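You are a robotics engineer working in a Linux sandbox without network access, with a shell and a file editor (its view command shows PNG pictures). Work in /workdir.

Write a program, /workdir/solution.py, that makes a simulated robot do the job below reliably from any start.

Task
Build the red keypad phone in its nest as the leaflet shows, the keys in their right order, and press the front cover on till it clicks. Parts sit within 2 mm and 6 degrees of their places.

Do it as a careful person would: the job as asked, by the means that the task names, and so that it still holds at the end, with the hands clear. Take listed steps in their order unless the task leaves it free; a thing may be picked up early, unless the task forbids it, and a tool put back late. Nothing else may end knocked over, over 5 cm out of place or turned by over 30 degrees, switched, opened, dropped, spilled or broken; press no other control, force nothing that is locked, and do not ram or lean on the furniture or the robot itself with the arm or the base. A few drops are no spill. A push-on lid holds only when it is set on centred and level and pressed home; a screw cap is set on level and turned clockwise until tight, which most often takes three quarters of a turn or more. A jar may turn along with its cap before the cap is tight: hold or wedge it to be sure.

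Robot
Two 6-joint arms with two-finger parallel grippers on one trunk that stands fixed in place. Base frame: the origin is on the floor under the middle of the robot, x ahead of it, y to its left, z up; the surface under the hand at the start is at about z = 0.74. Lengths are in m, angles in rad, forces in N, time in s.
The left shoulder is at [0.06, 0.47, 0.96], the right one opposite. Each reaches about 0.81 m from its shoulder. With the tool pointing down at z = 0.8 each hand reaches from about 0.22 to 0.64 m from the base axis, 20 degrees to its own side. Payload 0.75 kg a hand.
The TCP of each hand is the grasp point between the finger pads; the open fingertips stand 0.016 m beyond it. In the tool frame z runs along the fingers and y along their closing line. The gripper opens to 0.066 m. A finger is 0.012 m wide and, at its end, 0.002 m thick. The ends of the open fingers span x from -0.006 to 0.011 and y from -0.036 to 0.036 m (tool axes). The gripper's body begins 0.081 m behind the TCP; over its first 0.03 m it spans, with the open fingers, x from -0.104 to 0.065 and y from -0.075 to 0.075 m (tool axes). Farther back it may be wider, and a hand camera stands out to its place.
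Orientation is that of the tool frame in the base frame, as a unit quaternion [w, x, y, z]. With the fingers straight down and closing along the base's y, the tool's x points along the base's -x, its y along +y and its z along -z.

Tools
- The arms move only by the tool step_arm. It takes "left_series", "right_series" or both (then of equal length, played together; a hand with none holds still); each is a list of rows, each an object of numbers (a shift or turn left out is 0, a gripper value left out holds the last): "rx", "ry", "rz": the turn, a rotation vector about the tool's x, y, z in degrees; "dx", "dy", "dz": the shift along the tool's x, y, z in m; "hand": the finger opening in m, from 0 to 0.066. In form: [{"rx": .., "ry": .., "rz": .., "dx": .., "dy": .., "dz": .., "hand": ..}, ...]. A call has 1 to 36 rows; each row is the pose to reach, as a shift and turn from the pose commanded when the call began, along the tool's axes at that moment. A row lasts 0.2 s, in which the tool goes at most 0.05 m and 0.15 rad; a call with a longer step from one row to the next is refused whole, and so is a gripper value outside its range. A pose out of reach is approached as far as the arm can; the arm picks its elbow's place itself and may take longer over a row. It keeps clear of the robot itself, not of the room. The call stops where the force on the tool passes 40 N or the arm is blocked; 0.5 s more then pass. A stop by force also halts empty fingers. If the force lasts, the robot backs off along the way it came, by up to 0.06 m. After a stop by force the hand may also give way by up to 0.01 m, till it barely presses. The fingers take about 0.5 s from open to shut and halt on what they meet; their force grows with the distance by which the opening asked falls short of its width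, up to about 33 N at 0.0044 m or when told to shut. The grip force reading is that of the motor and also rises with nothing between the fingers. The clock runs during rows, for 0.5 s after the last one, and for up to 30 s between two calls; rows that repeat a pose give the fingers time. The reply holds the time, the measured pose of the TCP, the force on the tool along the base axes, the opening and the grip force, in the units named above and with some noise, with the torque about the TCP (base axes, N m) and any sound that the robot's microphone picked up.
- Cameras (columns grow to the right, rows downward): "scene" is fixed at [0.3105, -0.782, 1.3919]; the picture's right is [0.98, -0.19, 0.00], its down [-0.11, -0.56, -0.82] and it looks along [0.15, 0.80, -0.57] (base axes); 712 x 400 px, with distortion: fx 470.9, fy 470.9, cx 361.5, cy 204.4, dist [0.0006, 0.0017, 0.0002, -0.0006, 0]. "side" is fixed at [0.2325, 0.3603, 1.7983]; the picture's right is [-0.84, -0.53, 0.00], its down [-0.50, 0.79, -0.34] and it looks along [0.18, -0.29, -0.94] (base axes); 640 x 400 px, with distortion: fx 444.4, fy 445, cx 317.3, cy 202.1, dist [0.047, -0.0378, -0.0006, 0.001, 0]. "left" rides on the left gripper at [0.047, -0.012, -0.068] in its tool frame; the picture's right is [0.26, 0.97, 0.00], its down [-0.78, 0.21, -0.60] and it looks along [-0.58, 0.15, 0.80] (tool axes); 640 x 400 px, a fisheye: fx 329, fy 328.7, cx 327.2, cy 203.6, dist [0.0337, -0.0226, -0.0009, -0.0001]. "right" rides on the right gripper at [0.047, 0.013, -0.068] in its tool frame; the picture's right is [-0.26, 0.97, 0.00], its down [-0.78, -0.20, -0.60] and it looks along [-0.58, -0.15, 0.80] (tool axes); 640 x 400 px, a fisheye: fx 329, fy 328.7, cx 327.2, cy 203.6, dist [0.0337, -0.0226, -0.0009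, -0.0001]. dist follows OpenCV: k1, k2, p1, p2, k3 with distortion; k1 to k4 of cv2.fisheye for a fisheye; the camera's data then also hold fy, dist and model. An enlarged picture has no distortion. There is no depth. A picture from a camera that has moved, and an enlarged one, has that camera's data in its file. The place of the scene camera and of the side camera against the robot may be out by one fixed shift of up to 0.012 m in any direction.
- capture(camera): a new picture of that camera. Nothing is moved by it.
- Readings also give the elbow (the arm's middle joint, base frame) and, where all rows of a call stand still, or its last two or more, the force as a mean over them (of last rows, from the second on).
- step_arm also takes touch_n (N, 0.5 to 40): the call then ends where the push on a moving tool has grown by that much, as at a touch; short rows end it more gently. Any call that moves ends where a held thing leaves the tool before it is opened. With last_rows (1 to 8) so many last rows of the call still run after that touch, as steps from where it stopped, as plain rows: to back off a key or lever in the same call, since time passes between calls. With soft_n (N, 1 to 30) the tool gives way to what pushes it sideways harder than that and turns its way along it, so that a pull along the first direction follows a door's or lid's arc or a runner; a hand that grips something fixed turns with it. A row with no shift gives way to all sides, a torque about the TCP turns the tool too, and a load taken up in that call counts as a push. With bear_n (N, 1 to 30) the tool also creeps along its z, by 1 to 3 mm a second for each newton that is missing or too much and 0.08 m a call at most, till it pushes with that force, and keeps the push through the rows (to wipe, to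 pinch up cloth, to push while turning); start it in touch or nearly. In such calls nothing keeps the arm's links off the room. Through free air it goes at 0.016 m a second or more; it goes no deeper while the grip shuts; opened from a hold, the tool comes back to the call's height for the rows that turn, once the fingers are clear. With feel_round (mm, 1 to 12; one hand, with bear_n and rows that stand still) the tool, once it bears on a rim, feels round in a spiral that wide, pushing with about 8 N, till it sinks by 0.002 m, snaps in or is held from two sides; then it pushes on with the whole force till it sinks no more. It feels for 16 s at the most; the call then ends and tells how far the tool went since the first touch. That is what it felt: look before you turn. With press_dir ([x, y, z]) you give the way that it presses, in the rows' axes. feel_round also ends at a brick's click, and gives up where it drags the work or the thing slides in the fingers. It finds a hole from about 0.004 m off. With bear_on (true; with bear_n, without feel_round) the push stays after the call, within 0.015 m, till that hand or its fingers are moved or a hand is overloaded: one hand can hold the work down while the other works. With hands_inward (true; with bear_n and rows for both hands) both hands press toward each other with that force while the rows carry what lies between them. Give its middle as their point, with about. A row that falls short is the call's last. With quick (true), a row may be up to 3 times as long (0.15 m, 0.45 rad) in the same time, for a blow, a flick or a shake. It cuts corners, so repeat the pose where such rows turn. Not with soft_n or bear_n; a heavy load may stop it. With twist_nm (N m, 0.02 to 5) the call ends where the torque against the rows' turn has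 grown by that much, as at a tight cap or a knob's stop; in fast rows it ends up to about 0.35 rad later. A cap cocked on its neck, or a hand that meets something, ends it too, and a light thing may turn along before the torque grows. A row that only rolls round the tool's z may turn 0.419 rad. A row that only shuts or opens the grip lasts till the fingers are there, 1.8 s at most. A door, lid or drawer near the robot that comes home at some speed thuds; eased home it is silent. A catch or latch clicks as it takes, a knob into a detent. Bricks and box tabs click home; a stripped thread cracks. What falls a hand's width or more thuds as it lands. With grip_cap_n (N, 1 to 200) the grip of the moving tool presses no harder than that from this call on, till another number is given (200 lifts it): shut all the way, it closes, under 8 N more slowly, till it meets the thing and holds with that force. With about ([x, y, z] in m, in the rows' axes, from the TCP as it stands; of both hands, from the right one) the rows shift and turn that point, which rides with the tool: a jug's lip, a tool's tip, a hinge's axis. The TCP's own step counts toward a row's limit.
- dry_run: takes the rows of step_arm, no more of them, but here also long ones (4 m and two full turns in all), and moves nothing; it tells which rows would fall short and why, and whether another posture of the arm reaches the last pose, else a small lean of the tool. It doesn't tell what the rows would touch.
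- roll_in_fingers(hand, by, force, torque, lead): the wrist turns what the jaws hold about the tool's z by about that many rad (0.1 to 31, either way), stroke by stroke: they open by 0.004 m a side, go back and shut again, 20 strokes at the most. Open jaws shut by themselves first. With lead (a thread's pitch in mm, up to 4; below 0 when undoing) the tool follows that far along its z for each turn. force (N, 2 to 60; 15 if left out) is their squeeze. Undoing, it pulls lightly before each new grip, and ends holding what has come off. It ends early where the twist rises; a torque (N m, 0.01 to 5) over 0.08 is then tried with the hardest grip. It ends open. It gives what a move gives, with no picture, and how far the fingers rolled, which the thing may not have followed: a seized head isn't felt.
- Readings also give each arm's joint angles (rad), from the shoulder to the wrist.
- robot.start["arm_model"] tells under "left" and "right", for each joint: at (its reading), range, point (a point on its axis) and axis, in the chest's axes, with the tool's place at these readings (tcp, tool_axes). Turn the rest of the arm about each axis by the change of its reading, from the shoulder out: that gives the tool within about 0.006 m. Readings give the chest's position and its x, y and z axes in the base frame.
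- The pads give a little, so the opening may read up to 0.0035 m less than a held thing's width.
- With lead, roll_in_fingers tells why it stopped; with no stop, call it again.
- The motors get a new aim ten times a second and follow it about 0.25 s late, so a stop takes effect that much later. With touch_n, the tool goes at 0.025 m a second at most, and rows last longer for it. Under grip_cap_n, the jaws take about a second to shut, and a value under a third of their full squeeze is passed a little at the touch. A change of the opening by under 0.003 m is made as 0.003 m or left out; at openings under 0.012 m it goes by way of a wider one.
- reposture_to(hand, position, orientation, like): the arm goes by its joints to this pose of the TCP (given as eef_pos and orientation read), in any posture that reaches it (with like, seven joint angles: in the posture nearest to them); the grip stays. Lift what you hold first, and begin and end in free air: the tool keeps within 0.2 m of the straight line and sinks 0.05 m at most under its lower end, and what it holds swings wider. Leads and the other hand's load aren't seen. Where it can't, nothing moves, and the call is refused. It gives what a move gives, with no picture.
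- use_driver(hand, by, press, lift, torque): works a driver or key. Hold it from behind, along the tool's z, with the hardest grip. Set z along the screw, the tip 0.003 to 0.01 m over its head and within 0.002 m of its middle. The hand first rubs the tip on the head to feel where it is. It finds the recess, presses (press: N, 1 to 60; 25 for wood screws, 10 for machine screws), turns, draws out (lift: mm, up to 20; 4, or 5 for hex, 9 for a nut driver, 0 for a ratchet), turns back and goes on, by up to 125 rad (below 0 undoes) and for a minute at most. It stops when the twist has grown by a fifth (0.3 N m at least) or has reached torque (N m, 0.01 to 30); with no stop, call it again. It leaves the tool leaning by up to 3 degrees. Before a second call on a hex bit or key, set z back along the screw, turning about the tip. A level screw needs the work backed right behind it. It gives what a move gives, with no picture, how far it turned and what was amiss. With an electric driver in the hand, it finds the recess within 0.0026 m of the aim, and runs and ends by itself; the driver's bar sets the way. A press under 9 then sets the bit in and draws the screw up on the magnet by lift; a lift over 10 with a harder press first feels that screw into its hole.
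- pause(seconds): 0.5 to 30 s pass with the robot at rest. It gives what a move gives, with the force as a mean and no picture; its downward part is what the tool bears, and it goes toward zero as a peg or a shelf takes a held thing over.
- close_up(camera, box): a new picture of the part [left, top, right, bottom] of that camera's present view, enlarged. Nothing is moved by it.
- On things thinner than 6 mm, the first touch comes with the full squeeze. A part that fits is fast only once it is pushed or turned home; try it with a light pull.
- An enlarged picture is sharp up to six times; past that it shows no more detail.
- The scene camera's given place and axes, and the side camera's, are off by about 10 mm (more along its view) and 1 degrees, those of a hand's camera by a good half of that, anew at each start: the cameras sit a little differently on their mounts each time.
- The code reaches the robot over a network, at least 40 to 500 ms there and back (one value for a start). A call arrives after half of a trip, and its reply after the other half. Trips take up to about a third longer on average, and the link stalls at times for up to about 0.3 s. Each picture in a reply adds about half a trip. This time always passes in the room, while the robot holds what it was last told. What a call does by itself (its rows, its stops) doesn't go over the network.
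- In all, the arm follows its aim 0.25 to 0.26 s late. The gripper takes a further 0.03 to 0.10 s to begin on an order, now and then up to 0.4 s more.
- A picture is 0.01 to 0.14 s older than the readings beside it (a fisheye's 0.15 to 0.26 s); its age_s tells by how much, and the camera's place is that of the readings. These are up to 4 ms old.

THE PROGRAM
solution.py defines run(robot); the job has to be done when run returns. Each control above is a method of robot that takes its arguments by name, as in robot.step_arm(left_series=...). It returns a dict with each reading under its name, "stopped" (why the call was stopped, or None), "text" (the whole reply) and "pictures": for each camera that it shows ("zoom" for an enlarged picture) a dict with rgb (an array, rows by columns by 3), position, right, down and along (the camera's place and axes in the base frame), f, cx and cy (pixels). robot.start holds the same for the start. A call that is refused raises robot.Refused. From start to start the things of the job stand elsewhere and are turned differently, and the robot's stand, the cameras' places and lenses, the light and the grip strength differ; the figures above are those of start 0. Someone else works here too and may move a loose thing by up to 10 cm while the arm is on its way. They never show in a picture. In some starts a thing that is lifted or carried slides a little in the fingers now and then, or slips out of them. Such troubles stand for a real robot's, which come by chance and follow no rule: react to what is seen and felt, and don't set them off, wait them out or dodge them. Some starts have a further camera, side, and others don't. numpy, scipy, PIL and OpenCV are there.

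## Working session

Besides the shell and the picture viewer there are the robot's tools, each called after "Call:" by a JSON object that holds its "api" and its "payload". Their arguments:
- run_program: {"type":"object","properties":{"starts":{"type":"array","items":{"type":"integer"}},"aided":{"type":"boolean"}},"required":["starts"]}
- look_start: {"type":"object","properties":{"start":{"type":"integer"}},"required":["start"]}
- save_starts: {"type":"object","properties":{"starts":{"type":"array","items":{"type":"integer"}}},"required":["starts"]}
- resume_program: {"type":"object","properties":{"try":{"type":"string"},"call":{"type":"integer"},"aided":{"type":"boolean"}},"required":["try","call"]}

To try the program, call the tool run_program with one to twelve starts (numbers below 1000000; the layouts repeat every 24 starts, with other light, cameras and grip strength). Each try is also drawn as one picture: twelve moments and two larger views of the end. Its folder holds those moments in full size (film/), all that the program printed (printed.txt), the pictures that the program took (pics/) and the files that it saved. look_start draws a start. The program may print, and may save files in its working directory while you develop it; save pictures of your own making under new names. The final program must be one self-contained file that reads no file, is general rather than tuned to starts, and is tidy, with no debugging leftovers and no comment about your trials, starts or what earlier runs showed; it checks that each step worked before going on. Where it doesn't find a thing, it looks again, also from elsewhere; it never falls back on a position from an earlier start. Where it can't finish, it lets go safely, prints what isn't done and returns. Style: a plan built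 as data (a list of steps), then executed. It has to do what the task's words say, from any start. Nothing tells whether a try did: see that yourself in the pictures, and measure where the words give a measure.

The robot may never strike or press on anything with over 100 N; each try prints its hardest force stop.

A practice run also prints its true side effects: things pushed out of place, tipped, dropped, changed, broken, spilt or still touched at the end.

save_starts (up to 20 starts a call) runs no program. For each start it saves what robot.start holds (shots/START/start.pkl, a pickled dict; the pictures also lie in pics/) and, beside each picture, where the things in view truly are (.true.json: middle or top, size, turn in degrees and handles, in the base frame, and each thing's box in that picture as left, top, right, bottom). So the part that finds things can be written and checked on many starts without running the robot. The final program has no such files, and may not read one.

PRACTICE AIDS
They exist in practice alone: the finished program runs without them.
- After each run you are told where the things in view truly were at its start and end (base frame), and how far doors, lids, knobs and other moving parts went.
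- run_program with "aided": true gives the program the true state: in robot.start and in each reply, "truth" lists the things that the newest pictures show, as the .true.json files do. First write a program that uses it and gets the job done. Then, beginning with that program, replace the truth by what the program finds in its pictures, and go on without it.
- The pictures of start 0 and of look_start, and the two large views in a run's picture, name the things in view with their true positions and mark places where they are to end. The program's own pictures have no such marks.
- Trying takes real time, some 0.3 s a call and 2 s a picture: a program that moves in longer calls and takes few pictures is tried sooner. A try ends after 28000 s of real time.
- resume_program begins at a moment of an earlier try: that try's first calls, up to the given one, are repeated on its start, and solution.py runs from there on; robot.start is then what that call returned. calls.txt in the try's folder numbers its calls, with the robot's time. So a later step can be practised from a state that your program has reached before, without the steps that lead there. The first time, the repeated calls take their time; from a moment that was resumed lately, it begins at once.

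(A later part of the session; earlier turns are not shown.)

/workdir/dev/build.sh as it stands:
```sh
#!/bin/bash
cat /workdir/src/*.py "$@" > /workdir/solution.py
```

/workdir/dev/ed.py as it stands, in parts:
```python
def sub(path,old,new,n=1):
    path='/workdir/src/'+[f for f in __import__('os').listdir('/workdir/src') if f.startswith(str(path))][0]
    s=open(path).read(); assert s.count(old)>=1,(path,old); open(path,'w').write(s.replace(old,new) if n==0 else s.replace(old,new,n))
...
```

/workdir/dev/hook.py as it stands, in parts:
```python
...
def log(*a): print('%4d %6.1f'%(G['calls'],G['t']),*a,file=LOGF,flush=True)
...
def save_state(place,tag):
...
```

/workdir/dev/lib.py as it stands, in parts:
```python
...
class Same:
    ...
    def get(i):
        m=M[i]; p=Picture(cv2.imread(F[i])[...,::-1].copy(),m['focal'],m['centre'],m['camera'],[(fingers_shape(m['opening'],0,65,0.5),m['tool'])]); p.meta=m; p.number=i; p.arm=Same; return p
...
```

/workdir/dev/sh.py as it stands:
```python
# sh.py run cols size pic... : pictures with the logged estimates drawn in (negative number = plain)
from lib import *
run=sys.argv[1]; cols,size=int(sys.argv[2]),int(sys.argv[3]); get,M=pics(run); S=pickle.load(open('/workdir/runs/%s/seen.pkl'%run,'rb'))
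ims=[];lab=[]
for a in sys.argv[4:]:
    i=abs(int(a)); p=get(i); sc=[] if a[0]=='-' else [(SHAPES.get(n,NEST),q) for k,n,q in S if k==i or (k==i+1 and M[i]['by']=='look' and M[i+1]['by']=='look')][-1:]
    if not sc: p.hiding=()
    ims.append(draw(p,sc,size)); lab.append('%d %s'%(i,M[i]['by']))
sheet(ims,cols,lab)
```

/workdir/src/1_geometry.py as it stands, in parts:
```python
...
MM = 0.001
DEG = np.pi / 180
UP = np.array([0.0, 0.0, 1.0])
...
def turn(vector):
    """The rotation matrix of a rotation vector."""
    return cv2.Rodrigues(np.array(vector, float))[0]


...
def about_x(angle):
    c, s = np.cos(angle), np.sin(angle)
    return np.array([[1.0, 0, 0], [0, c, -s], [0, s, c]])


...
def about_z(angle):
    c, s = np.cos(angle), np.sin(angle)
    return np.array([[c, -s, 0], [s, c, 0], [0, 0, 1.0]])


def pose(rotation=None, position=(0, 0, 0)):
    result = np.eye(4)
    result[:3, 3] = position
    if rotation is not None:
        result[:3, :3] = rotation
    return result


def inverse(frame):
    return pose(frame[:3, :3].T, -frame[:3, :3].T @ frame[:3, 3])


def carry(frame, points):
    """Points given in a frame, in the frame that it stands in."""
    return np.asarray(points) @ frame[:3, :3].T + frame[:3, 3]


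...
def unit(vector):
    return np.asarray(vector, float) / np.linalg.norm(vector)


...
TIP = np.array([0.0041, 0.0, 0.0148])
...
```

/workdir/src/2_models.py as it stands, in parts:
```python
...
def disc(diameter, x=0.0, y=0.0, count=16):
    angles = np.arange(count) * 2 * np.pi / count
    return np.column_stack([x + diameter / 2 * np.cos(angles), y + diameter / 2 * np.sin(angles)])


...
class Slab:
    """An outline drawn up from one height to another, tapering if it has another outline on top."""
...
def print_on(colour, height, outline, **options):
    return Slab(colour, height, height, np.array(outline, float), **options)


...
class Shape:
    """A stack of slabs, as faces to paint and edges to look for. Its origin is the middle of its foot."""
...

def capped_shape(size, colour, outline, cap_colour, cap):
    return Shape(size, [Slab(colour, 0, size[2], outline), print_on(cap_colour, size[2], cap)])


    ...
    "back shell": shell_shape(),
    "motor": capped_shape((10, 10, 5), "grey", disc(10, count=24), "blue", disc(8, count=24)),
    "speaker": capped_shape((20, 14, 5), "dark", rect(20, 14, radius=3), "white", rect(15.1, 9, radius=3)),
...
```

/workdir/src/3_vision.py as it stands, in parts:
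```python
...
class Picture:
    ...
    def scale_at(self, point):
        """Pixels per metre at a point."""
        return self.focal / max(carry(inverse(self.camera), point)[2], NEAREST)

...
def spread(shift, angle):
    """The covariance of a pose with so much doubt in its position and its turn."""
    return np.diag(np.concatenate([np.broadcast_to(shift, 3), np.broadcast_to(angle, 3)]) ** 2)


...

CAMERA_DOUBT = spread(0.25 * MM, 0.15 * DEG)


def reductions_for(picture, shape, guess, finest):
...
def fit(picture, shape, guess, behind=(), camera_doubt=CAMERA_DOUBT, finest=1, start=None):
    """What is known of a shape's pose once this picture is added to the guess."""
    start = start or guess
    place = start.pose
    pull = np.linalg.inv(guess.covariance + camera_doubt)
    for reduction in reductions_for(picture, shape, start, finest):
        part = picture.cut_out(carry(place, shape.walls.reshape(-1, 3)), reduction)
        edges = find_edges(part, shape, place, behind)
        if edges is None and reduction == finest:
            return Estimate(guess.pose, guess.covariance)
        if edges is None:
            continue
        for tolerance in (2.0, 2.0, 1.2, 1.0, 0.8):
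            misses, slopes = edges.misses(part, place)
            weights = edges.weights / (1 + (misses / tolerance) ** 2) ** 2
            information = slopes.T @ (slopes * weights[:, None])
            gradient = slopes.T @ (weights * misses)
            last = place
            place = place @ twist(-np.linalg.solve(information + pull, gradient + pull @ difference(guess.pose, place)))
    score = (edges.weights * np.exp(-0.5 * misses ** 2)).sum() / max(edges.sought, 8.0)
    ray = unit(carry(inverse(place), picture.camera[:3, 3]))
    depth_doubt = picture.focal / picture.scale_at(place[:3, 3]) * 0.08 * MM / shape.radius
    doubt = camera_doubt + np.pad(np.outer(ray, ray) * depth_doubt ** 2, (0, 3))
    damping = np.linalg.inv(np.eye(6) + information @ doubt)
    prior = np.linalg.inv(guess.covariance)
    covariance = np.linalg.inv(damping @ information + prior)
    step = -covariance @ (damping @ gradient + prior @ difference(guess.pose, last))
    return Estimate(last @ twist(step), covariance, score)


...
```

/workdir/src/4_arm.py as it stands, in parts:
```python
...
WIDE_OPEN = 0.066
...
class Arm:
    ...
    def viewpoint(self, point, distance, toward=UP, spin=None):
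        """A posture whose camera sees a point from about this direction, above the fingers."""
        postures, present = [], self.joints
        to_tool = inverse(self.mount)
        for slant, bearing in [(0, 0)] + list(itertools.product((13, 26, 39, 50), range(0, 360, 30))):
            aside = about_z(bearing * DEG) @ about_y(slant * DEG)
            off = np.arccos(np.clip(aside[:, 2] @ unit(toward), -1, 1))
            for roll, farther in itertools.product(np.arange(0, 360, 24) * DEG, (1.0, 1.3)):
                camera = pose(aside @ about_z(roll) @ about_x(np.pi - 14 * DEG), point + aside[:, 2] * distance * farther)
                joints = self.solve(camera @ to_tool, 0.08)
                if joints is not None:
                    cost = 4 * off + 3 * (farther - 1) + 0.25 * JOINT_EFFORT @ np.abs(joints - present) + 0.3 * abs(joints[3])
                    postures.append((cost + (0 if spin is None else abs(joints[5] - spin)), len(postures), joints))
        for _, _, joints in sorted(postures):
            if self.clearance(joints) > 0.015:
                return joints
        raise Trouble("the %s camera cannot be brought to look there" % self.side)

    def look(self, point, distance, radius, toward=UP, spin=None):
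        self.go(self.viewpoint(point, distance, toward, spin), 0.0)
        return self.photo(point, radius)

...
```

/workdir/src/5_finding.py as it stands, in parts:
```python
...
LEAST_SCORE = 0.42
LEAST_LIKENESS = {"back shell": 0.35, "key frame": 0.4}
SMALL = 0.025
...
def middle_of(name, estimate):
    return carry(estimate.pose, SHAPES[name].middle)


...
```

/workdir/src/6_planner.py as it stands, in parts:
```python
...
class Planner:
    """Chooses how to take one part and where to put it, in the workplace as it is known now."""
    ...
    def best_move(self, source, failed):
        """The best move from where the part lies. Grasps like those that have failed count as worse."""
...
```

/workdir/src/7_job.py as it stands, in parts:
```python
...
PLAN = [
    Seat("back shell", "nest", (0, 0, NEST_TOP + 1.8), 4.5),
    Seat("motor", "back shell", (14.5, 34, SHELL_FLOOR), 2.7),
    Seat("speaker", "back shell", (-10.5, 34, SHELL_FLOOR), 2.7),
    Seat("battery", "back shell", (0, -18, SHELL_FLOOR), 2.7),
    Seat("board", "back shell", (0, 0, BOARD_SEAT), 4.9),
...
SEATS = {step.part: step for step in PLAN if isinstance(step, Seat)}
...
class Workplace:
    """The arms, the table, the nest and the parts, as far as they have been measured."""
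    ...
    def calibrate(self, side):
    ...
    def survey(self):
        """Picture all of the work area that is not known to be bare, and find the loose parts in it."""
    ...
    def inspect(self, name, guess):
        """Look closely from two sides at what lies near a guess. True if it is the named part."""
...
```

View /workdir/dev/v.png

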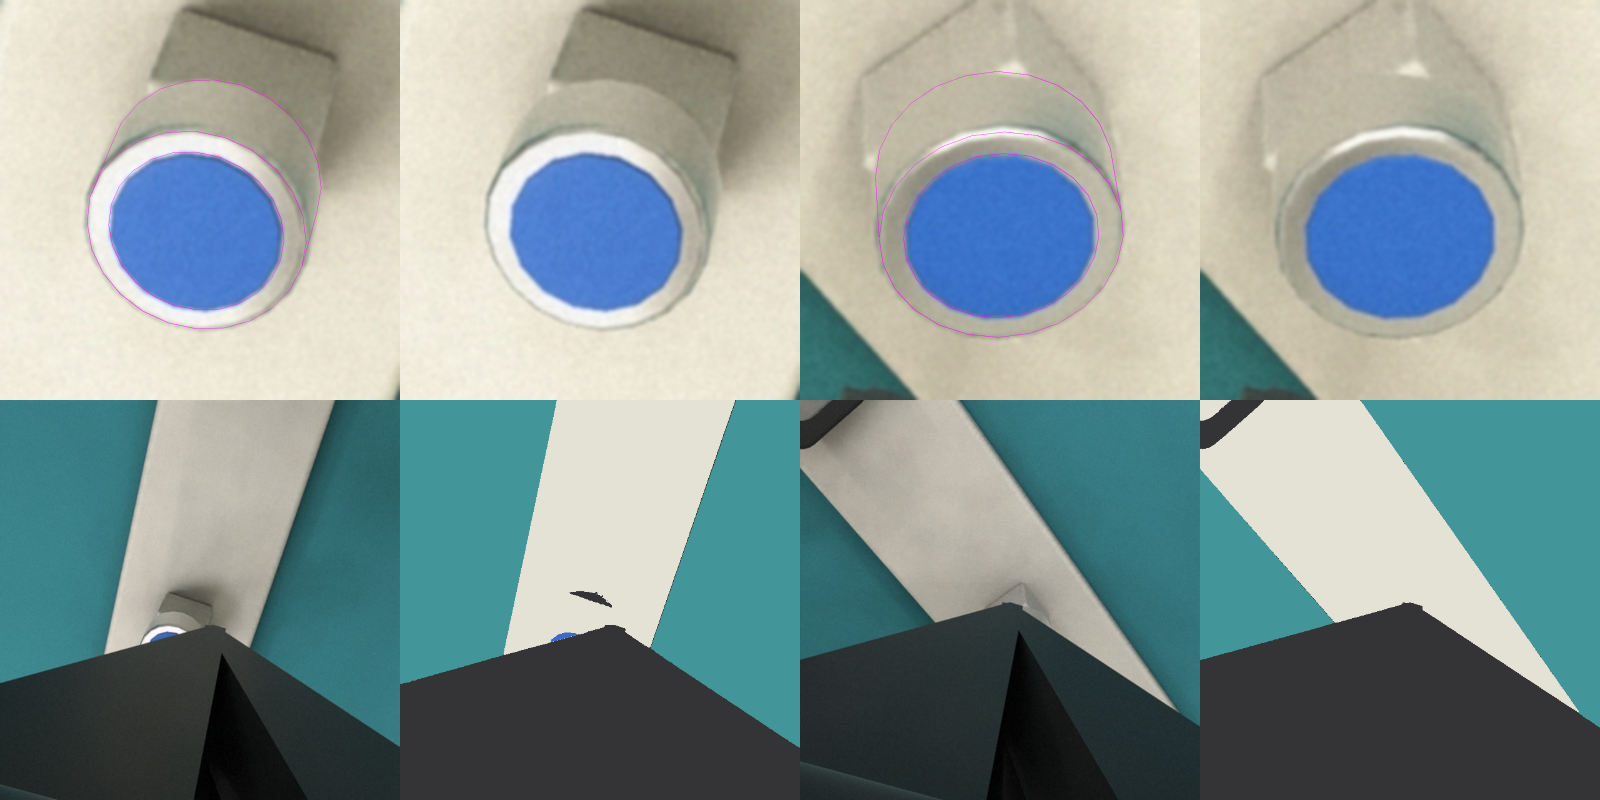

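```bash
cd /workdir/dev; export OMP_NUM_THREADS=1 OPENBLAS_NUM_THREADS=1; python sh.py 022_start1 6 270 -2 -3 -4 -5 -6 -7 -22 -23 -24 -25 -26 -27 -28 -29 -30 -31 -32 -33 -34 -35 -36 -37 -38 -39 && python - <<'E'
import cv2,numpy as np
a=cv2.imread('/workdir/dev/v.png'); b=np.hstack([cv2.imread('/workdir/start0/pics/000_%s.png'%s) for s in('left','right')]); b=cv2.resize(b,None,fx=.8,fy=.8)
W=np.zeros((a.shape[0]+b.shape[0],a.shape[1],3),np.uint8); W[:a.shape[0]]=a; W[a.shape[0]:,:b.shape[1]]=b; cv2.imwrite('/workdir/dev/v.png',W)
E
```

```text
(no output)
```

View /workdir/dev/v.png

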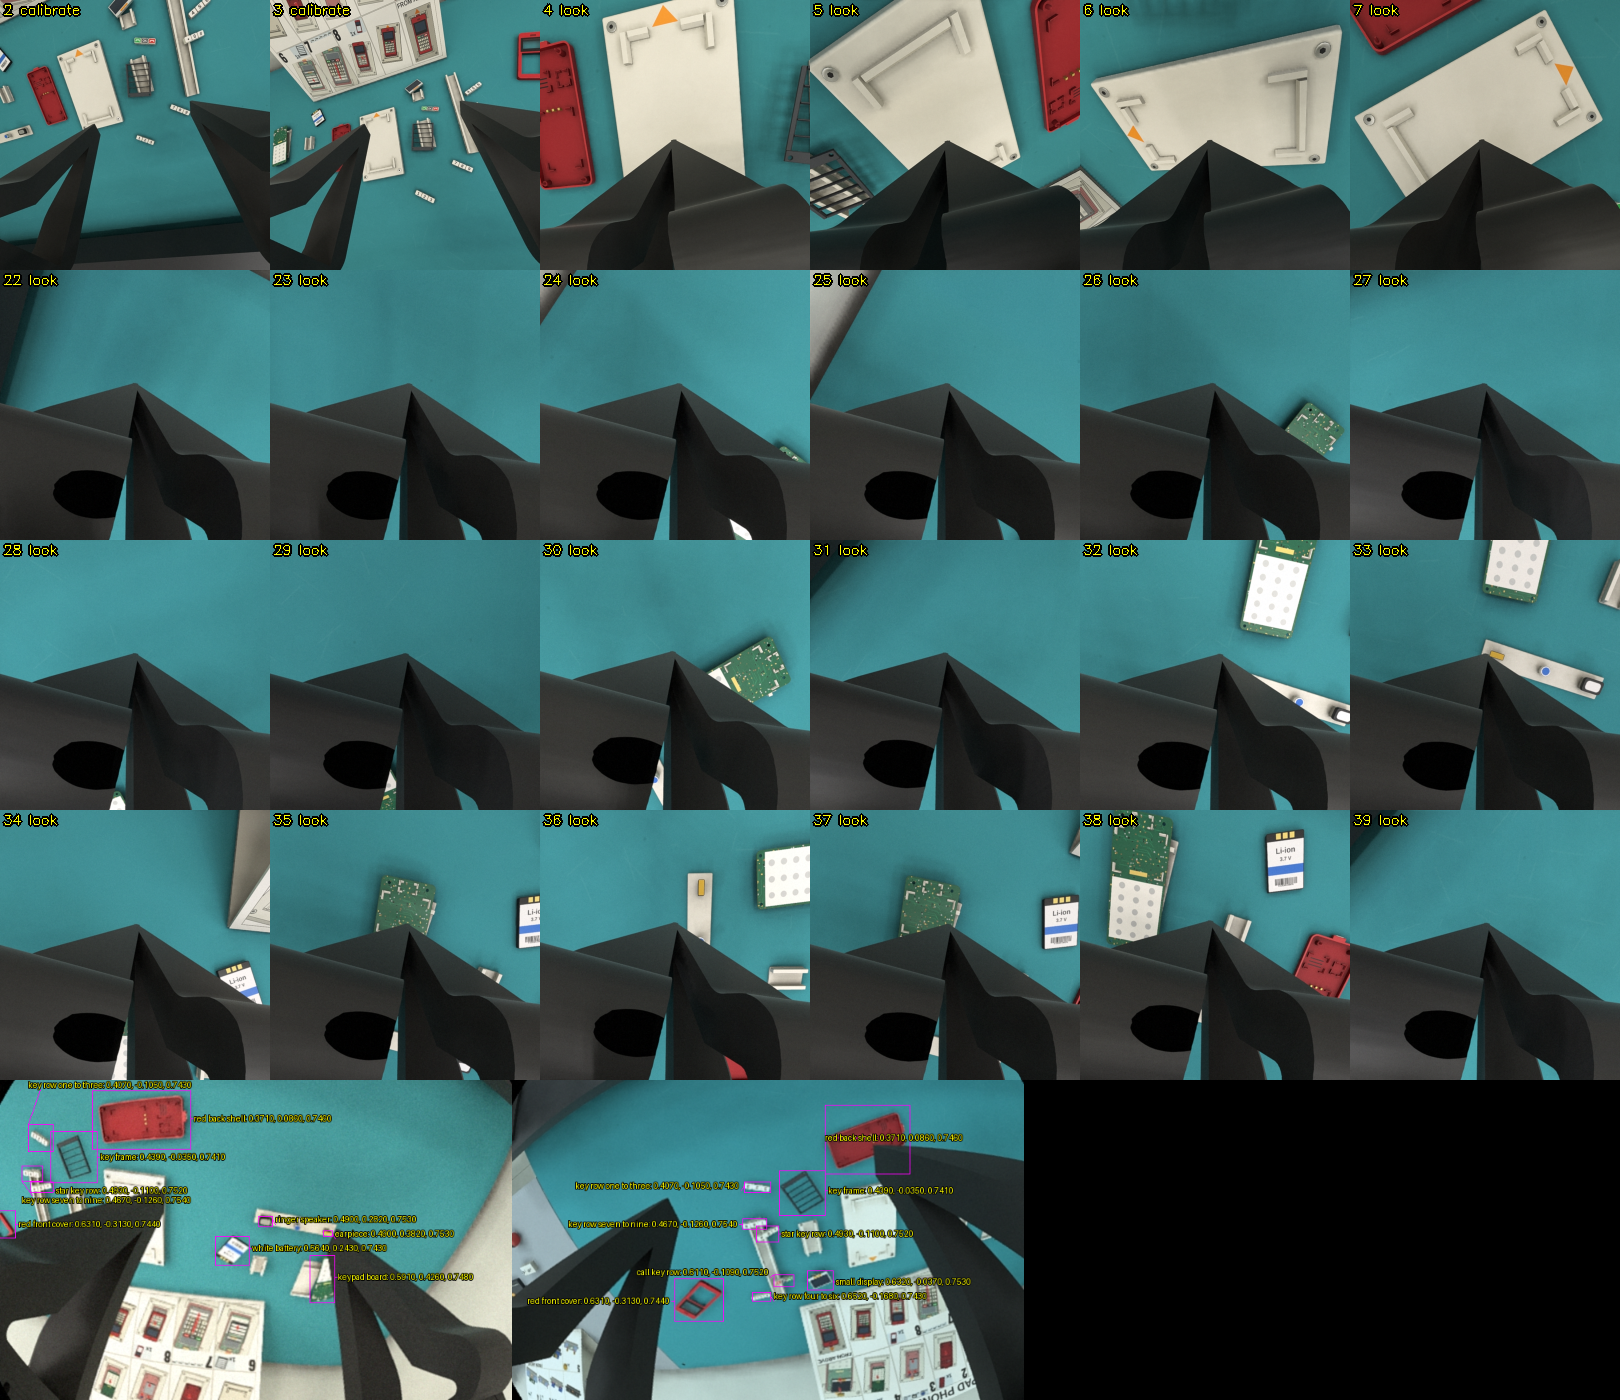

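```bash
cd /workdir/dev; export OMP_NUM_THREADS=1 OPENBLAS_NUM_THREADS=1; cat ed.py; cat > e.py <<'E'
from ed import *
sub('4','''        """A posture whose camera sees a point from about this direction, above the fingers."""
        postures, present = [], self.joints
        to_tool = inverse(self.mount)
''','''        """A posture whose camera sees a point from about this direction, between the open fingers."""
        postures, present = [], self.joints
        gaze = unit(carry(inverse(self.mount), TIP + (0.005, 0, 0)))
        to_tool = pose(about_x(np.pi) @ turn(np.cross(gaze, UP))) @ inverse(self.mount)
''')
sub('4','''pose(aside @ about_z(roll) @ about_x(np.pi - 14 * DEG), point''','''pose(aside @ about_z(roll), point''')
sub('4','''toward, spin), 0.0)''','''toward, spin), WIDE_OPEN)''')
sub('3','''    start = start or guess
    place = start.pose
''','''    start = start or guess
    place = start.pose
    finest = max(finest, int(picture.scale_at(carry(place, shape.middle)) / FINEST_SCALE))
''')
sub('3','''CAMERA_DOUBT = spread(0.25 * MM, 0.15 * DEG)
''','''CAMERA_DOUBT = spread(0.25 * MM, 0.15 * DEG)
FINEST_SCALE = 4 / MM
''')
sub('2','''def capped_shape(size, colour, outline, cap_colour, cap):
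    return Shape(size, [Slab(colour, 0, size[2], outline), print_on(cap_colour, size[2], cap)])''','''def capped_shape(size, colour, outline, cap_colour, cap, trust=1.0):
    return Shape(size, [Slab(colour, 0, size[2], outline, trust=trust), print_on(cap_colour, size[2], cap)])''')
sub('2','''"blue", disc(8, count=24)),''','''"blue", disc(7.8, count=24), 0.25),''')
E
python e.py; python t1.py 2>&1 | head -12
cat > x5.py <<'E'

def _run(robot):
    place=Workplace(robot)
    for side in place.arms: place.calibrate(side)
    place.survey(); save_state(place,0); log('(resume at call %d)'%G['calls'])
    for name in sorted(SEATS,key=lambda n:-middle_of(n,place.loose[n][0])[1] if place.loose.get(n) else 9):
        for g in place.loose.get(name,[])[:2]:
            if place.inspect(name,g): break
    save_state(place,99)
    for step in PLAN:
        if isinstance(step,Seat):
            log(step.part)
            try: Planner(place,step).best_move(place.loose[step.part][0].pose,[])
            except Exception as e: log('   ',repr(e))
            place.seated.append(step.part); place.loose.pop(step.part,None)
E
./build.sh hook.py x5.py
```

```text
def sub(path,old,new,n=1):
    path='/workdir/src/'+[f for f in __import__('os').listdir('/workdir/src') if f.startswith(str(path))][0]
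    s=open(path).read(); assert s.count(old)>=1,(path,old); open(path,'w').write(s.replace(old,new) if n==0 else s.replace(old,new,n))
def between(path,a,b,new):
    path='/workdir/src/'+[f for f in __import__('os').listdir('/workdir/src') if f.startswith(str(path))][0]
    s=open(path).read(); i=s.index(a); j=s.index(b,i) if b else len(s); open(path,'w').write(s[:i]+new+s[j:])
022_start0 [493.84 334.72 756.66]
76 px/mm 10.4 ratio 1.018 off ray 0.26 score 0.71 tilt 2.6 conv 0.60 like 0.85
77 px/mm 10.5 ratio 1.010 off ray 0.09 score 0.62 tilt 2.6 conv 0.42 like 0.67
81 px/mm 10.2 ratio 1.015 off ray 0.15 score 0.69 tilt 2.9 conv 0.58 like 0.84
82 px/mm 10.2 ratio 1.017 off ray 0.13 score 0.63 tilt 2.0 conv 0.43 like 0.69
144 px/mm 10.4 ratio 1.024 off ray 0.14 score 0.72 tilt 1.7 conv 0.63 like 0.88
145 px/mm 10.1 ratio 0.997 off ray 0.12 score 0.61 tilt 4.4 conv 0.45 like 0.74
201 px/mm 10.2 ratio 1.016 off ray 0.38 score 0.70 tilt 2.7 conv 0.61 like 0.87
202 px/mm 10.3 ratio 1.011 off ray 0.06 score 0.67 tilt 2.1 conv 0.53 like 0.79
260 px/mm 10.0 ratio 1.023 off ray 0.38 score 0.72 tilt 2.2 conv 0.63 like 0.87
261 px/mm 10.3 ratio 1.007 off ray 0.12 score 0.62 tilt 2.5 conv 0.43 like 0.69
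Traceback (most recent call last):
```

```bash
cd /workdir/dev; export OMP_NUM_THREADS=1 OPENBLAS_NUM_THREADS=1; cat > e.py <<'E'
from ed import *
sub('2','''capped_shape((10, 10, 5), "grey",''','''capped_shape((10, 10, 5), "white",''')
sub('2','''disc(7.8, count=24)''','''disc(7.7, count=24)''')
sub('5','''"key frame": 0.4}''','''"key frame": 0.4, "motor": 0.55}''')
E
python e.py; python t1.py 2>&1 | head -11; ./build.sh hook.py x5.py
```

```text
022_start0 [493.84 334.72 756.68]
76 px/mm 10.5 ratio 1.019 off ray 0.27 score 0.70 tilt 0.7 conv 0.64 like 0.92
77 px/mm 10.5 ratio 1.008 off ray 0.10 score 0.58 tilt 1.5 conv 0.43 like 0.75
81 px/mm 10.2 ratio 1.006 off ray 0.13 score 0.70 tilt 2.6 conv 0.63 like 0.91
82 px/mm 10.2 ratio 1.014 off ray 0.11 score 0.56 tilt 0.1 conv 0.43 like 0.76
144 px/mm 10.4 ratio 1.012 off ray 0.14 score 0.70 tilt 1.7 conv 0.66 like 0.95
145 px/mm 10.1 ratio 1.004 off ray 0.10 score 0.65 tilt 1.3 conv 0.54 like 0.82
201 px/mm 10.2 ratio 1.022 off ray 0.37 score 0.72 tilt 0.8 conv 0.68 like 0.95
202 px/mm 10.3 ratio 1.012 off ray 0.04 score 0.69 tilt 0.9 conv 0.59 like 0.86
260 px/mm 10.0 ratio 1.019 off ray 0.36 score 0.72 tilt 1.5 conv 0.69 like 0.96
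261 px/mm 10.3 ratio 1.004 off ray 0.10 score 0.57 tilt 2.1 conv 0.42 like 0.74
```

Call:
{"api": "run_program", "payload": {"starts": [3,4,5,8,9,21], "aided": true}}

```text
start 3: the program ran to its end; ended at 525 s after 223 calls; force stops 0; side effects: none; picture: runs/023_start3/film.png
truly, at the start (base frame, m): red back shell middle [0.388, 0.155, 0.746], turned 104.0 degrees; white battery middle [0.651, 0.26, 0.743], turned -79.0 degrees; ringer speaker middle [0.49, 0.232, 0.753], turned -90.0 degrees; vibration motor middle [0.49, 0.282, 0.753], turned -90.0 degrees; keypad board middle [0.661, 0.346, 0.75], turned -113.0 degrees; small display middle [0.616, -0.112, 0.749], turned -99.0 degrees; earpiece middle [0.49, 0.333, 0.753], turned -90.0 degrees; key frame middle [0.487, -0.098, 0.75], turned -70.0 degrees; call key row middle [0.581, -0.234, 0.743], turned -82.0 degrees; key row one to three middle [0.379, -0.082, 0.743], turned -121.0 degrees; key row four to six middle [0.614, -0.212, 0.743], turned -85.0 degrees; key row seven to nine middle [0.573, -0.159, 0.752], turned -85.0 degrees; star key row middle [0.44, -0.168, 0.743], turned -84.0 degrees; red front cover middle [0.713, -0.339, 0.744], turned -139.0 degrees
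truly, at the end (base frame, m): red back shell middle [0.388, 0.155, 0.746], turned 104.0 degrees; white battery middle [0.651, 0.26, 0.743], turned -79.0 degrees; ringer speaker middle [0.49, 0.232, 0.753], turned -90.0 degrees; vibration motor middle [0.49, 0.282, 0.753], turned -90.0 degrees; keypad board middle [0.661, 0.346, 0.75], turned -113.0 degrees; small display middle [0.616, -0.112, 0.749], turned -99.0 degrees; earpiece middle [0.49, 0.333, 0.753], turned -90.0 degrees; key frame middle [0.487, -0.098, 0.75], turned -70.0 degrees; call key row middle [0.581, -0.234, 0.743], turned -82.0 degrees; key row one to three middle [0.379, -0.082, 0.743], turned -121.0 degrees; key row four to six middle [0.614, -0.212, 0.743], turned -85.0 degrees; key row seven to nine middle [0.573, -0.159, 0.752], turned -85.0 degrees; star key row middle [0.44, -0.168, 0.743], turned -84.0 degrees; red front cover middle [0.713, -0.339, 0.744], turned -139.0 degrees; leaflet middle [0.775, -0.009, 0.873], turned -88.0 degrees

start 4: the program ran to its end; ended at 466 s after 226 calls; force stops 0; side effects: none; picture: runs/023_start4/film.png
truly, at the start (base frame, m): red back shell middle [0.597, 0.196, 0.746], turned 12.0 degrees; white battery middle [0.577, 0.325, 0.748], turned -101.0 degrees; ringer speaker middle [0.49, 0.282, 0.753], turned -90.0 degrees; keypad board middle [0.664, 0.41, 0.749], turned -72.0 degrees; small display middle [0.609, -0.034, 0.748], turned -90.0 degrees; key frame middle [0.472, -0.02, 0.747], turned -83.0 degrees; call key row middle [0.576, -0.186, 0.743], turned -63.0 degrees; key row one to three middle [0.403, -0.035, 0.743], turned -104.0 degrees; key row four to six middle [0.682, -0.133, 0.743], turned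 -102.0 degrees; key row seven to nine middle [0.604, -0.11, 0.752], turned -100.0 degrees; star key row middle [0.441, -0.15, 0.743], turned -117.0 degrees; red front cover middle [0.461, -0.256, 0.744], turned 50.0 degrees; jaw screw middle [0.42, -0.745, 0.755], turned -90.0 degrees; stubby screwdriver middle [0.33, -0.757, 0.756], turned -86.0 degrees; jaw screw middle [0.42, -0.781, 0.755], turned -90.0 degrees; blue holder jaw middle [0.525, -0.768, 0.748], turned 180.0 degrees
truly, at the end (base frame, m): red back shell middle [0.597, 0.196, 0.746], turned 12.0 degrees; white battery middle [0.577, 0.325, 0.748], turned -101.0 degrees; ringer speaker middle [0.49, 0.282, 0.753], turned -90.0 degrees; keypad board middle [0.664, 0.41, 0.749], turned -72.0 degrees; small display middle [0.609, -0.034, 0.748], turned -90.0 degrees; key frame middle [0.472, -0.02, 0.747], turned -83.0 degrees; call key row middle [0.576, -0.186, 0.743], turned -63.0 degrees; key row one to three middle [0.403, -0.035, 0.743], turned -104.0 degrees; key row four to six middle [0.682, -0.133, 0.743], turned -102.0 degrees; key row seven to nine middle [0.604, -0.11, 0.752], turned -100.0 degrees; star key row middle [0.441, -0.15, 0.743], turned -117.0 degrees; red front cover middle [0.461, -0.256, 0.744], turned 50.0 degrees

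start 5: the program ran to its end; ended at 545 s after 233 calls; force stops 0; side effects: none; picture: runs/023_start5/film.png
truly, at the start (base frame, m): red back shell middle [0.287, 0.192, 0.746], turned -33.0 degrees; white battery middle [0.631, 0.298, 0.743], turned -107.0 degrees; ringer speaker middle [0.49, 0.332, 0.753], turned -90.0 degrees; keypad board middle [0.614, 0.475, 0.749], turned -123.0 degrees; small display middle [0.61, 0.023, 0.748], turned -71.0 degrees; key frame middle [0.409, 0.033, 0.741], turned -121.0 degrees; call key row middle [0.593, -0.076, 0.754], turned -90.0 degrees; key row one to three middle [0.482, -0.072, 0.754], turned -89.0 degrees; key row four to six middle [0.67, -0.09, 0.744], turned -115.0 degrees; key row seven to nine middle [0.562, -0.063, 0.753], turned -91.0 degrees; star key row middle [0.436, -0.085, 0.743], turned -104.0 degrees; red front cover middle [0.599, -0.201, 0.744], turned -38.0 degrees; jaw screw middle [0.42, -0.695, 0.755], turned -90.0 degrees; stubby screwdriver middle [0.33, -0.708, 0.756], turned -86.0 degrees; jaw screw middle [0.42, -0.731, 0.755], turned -90.0 degrees; blue holder jaw middle [0.525, -0.718, 0.748], turned 180.0 degrees
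truly, at the end (base frame, m): red back shell middle [0.287, 0.192, 0.746], turned -33.0 degrees; white battery middle [0.631, 0.298, 0.743], turned -107.0 degrees; ringer speaker middle [0.49, 0.332, 0.753], turned -90.0 degrees; keypad board middle [0.614, 0.475, 0.749], turned -123.0 degrees; small display middle [0.61, 0.023, 0.748], turned -71.0 degrees; key frame middle [0.409, 0.033, 0.741], turned -121.0 degrees; call key row middle [0.593, -0.076, 0.754], turned -90.0 degrees; key row one to three middle [0.482, -0.072, 0.754], turned -89.0 degrees; key row four to six middle [0.67, -0.09, 0.744], turned -115.0 degrees; key row seven to nine middle [0.562, -0.063, 0.753], turned -91.0 degrees; star key row middle [0.436, -0.085, 0.743], turned -104.0 degrees; red front cover middle [0.599, -0.201, 0.744], turned -38.0 degrees; leaflet middle [0.796, 0.169, 0.873], turned -95.0 degrees

start 8: the program ran to its end; ended at 451 s after 228 calls; force stops 0; side effects: none; picture: runs/023_start8/film.png
truly, at the start (base frame, m): red back shell middle [0.376, 0.142, 0.746], turned -131.0 degrees; white battery middle [0.661, 0.171, 0.743], turned -126.0 degrees; ringer speaker middle [0.49, 0.232, 0.753], turned -90.0 degrees; vibration motor middle [0.49, 0.282, 0.753], turned -90.0 degrees; keypad board middle [0.668, 0.329, 0.749], turned -79.0 degrees; small display middle [0.631, -0.112, 0.749], turned -56.0 degrees; earpiece middle [0.488, 0.341, 0.75], turned -90.0 degrees; key frame middle [0.52, -0.085, 0.752], turned -100.0 degrees; call key row middle [0.566, -0.236, 0.743], turned -99.0 degrees; key row one to three middle [0.455, -0.067, 0.743], turned -101.0 degrees; key row four to six middle [0.608, -0.241, 0.743],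 turned -94.0 degrees; key row seven to nine middle [0.661, -0.182, 0.754], turned -84.0 degrees; star key row middle [0.421, -0.091, 0.743], turned -74.0 degrees; red front cover middle [0.718, -0.288, 0.744], turned 82.0 degrees; jaw screw middle [0.42, -0.795, 0.755], turned -90.0 degrees; stubby screwdriver middle [0.33, -0.808, 0.756], turned -86.0 degrees
truly, at the end (base frame, m): red back shell middle [0.376, 0.142, 0.746], turned -131.0 degrees; white battery middle [0.661, 0.171, 0.743], turned -126.0 degrees; ringer speaker middle [0.49, 0.232, 0.753], turned -90.0 degrees; vibration motor middle [0.49, 0.282, 0.753], turned -90.0 degrees; keypad board middle [0.668, 0.329, 0.749], turned -79.0 degrees; small display middle [0.631, -0.112, 0.749], turned -56.0 degrees; earpiece middle [0.488, 0.341, 0.75], turned -90.0 degrees; key frame middle [0.52, -0.085, 0.752], turned -100.0 degrees; call key row middle [0.566, -0.236, 0.743], turned -99.0 degrees; key row one to three middle [0.455, -0.067, 0.743], turned -101.0 degrees; key row four to six middle [0.608, -0.241, 0.743], turned -94.0 degrees; key row seven to nine middle [0.661, -0.182, 0.754], turned -84.0 degrees; star key row middle [0.421, -0.091, 0.743], turned -74.0 degrees; red front cover middle [0.718, -0.288, 0.744], turned 82.0 degrees; leaflet middle [0.812, 0.055, 0.873], turned -91.0 degrees

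start 9: the program ran to its end; ended at 452 s after 221 calls; force stops 0; side effects: none; picture: runs/023_start9/film.png
truly, at the start (base frame, m): red back shell middle [0.328, 0.03, 0.746], turned 7.0 degrees; white battery middle [0.502, 0.157, 0.743], turned -89.0 degrees; ringer speaker middle [0.49, 0.232, 0.753], turned -90.0 degrees; vibration motor middle [0.49, 0.282, 0.753], turned -90.0 degrees; keypad board middle [0.572, 0.385, 0.747], turned -60.0 degrees; small display middle [0.658, -0.075, 0.749], turned -111.0 degrees; earpiece middle [0.49, 0.332, 0.753], turned -90.0 degrees; key frame middle [0.42, -0.07, 0.741], turned -66.0 degrees; call key row middle [0.599, -0.143, 0.743], turned -83.0 degrees; key row one to three middle [0.38, -0.174, 0.743], turned -104.0 degrees; key row four to six middle [0.68, -0.195, 0.743], turned -97.0 degrees; key row seven to nine middle [0.634, -0.198, 0.751], turned -97.0 degrees; star key row middle [0.554, -0.157, 0.751], turned -88.0 degrees; red front cover middle [0.699, -0.296, 0.744], turned -61.0 degrees
truly, at the end (base frame, m): red back shell middle [0.328, 0.03, 0.746], turned 7.0 degrees; white battery middle [0.502, 0.157, 0.743], turned -89.0 degrees; ringer speaker middle [0.49, 0.232, 0.753], turned -90.0 degrees; keypad board middle [0.572, 0.385, 0.747], turned -60.0 degrees; small display middle [0.658, -0.075, 0.749], turned -111.0 degrees; key frame middle [0.42, -0.07, 0.741], turned -66.0 degrees; call key row middle [0.599, -0.143, 0.743], turned -83.0 degrees; key row one to three middle [0.38, -0.174, 0.743], turned -104.0 degrees; key row four to six middle [0.68, -0.195, 0.743], turned -97.0 degrees; key row seven to nine middle [0.634, -0.198, 0.751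], turned -97.0 degrees; star key row middle [0.554, -0.157, 0.751], turned -88.0 degrees; red front cover middle [0.699, -0.296, 0.744], turned -61.0 degrees; leaflet middle [0.803, 0.097, 0.873], turned -91.0 degrees

start 21: the program ran to its end; ended at 453 s after 237 calls; force stops 0; side effects: none; picture: runs/023_start21/film.png
truly, at the start (base frame, m): red back shell middle [0.344, 0.062, 0.746], turned 108.0 degrees; white battery middle [0.464, 0.146, 0.743], turned -104.0 degrees; ringer speaker middle [0.49, 0.232, 0.753], turned -90.0 degrees; vibration motor middle [0.49, 0.282, 0.753], turned -90.0 degrees; keypad board middle [0.542, 0.388, 0.741], turned -96.0 degrees; small display middle [0.632, -0.08, 0.753], turned -117.0 degrees; earpiece middle [0.49, 0.332, 0.753], turned -90.0 degrees; key frame middle [0.526, -0.11, 0.749], turned -92.0 degrees; call key row middle [0.534, -0.235, 0.743], turned -65.0 degrees; key row one to three middle [0.427, -0.133, 0.743], turned -112.0 degrees; key row four to six middle [0.626, -0.234, 0.743], turned -105.0 degrees; key row seven to nine middle [0.64, -0.173, 0.754], turned -89.0 degrees; star key row middle [0.568, -0.175, 0.754], turned -99.0 degrees; red front cover middle [0.733, -0.259, 0.744], turned 17.0 degrees
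truly, at the end (base frame, m): red back shell middle [0.344, 0.062, 0.746], turned 108.0 degrees; white battery middle [0.464, 0.146, 0.743], turned -104.0 degrees; ringer speaker middle [0.49, 0.232, 0.753], turned -90.0 degrees; vibration motor middle [0.49, 0.282, 0.753], turned -90.0 degrees; keypad board middle [0.542, 0.388, 0.741], turned -96.0 degrees; small display middle [0.632, -0.08, 0.753], turned -117.0 degrees; earpiece middle [0.49, 0.332, 0.753], turned -90.0 degrees; key frame middle [0.526, -0.11, 0.749], turned -92.0 degrees; call key row middle [0.534, -0.235, 0.743], turned -65.0 degrees; key row one to three middle [0.427, -0.133, 0.743], turned -112.0 degrees; key row four to six middle [0.626, -0.234, 0.743], turned -105.0 degrees; key row seven to nine middle [0.64, -0.173, 0.754], turned -89.0 degrees; star key row middle [0.568, -0.175, 0.754], turned -99.0 degrees; red front cover middle [0.733, -0.259, 0.744], turned 17.0 degrees
```

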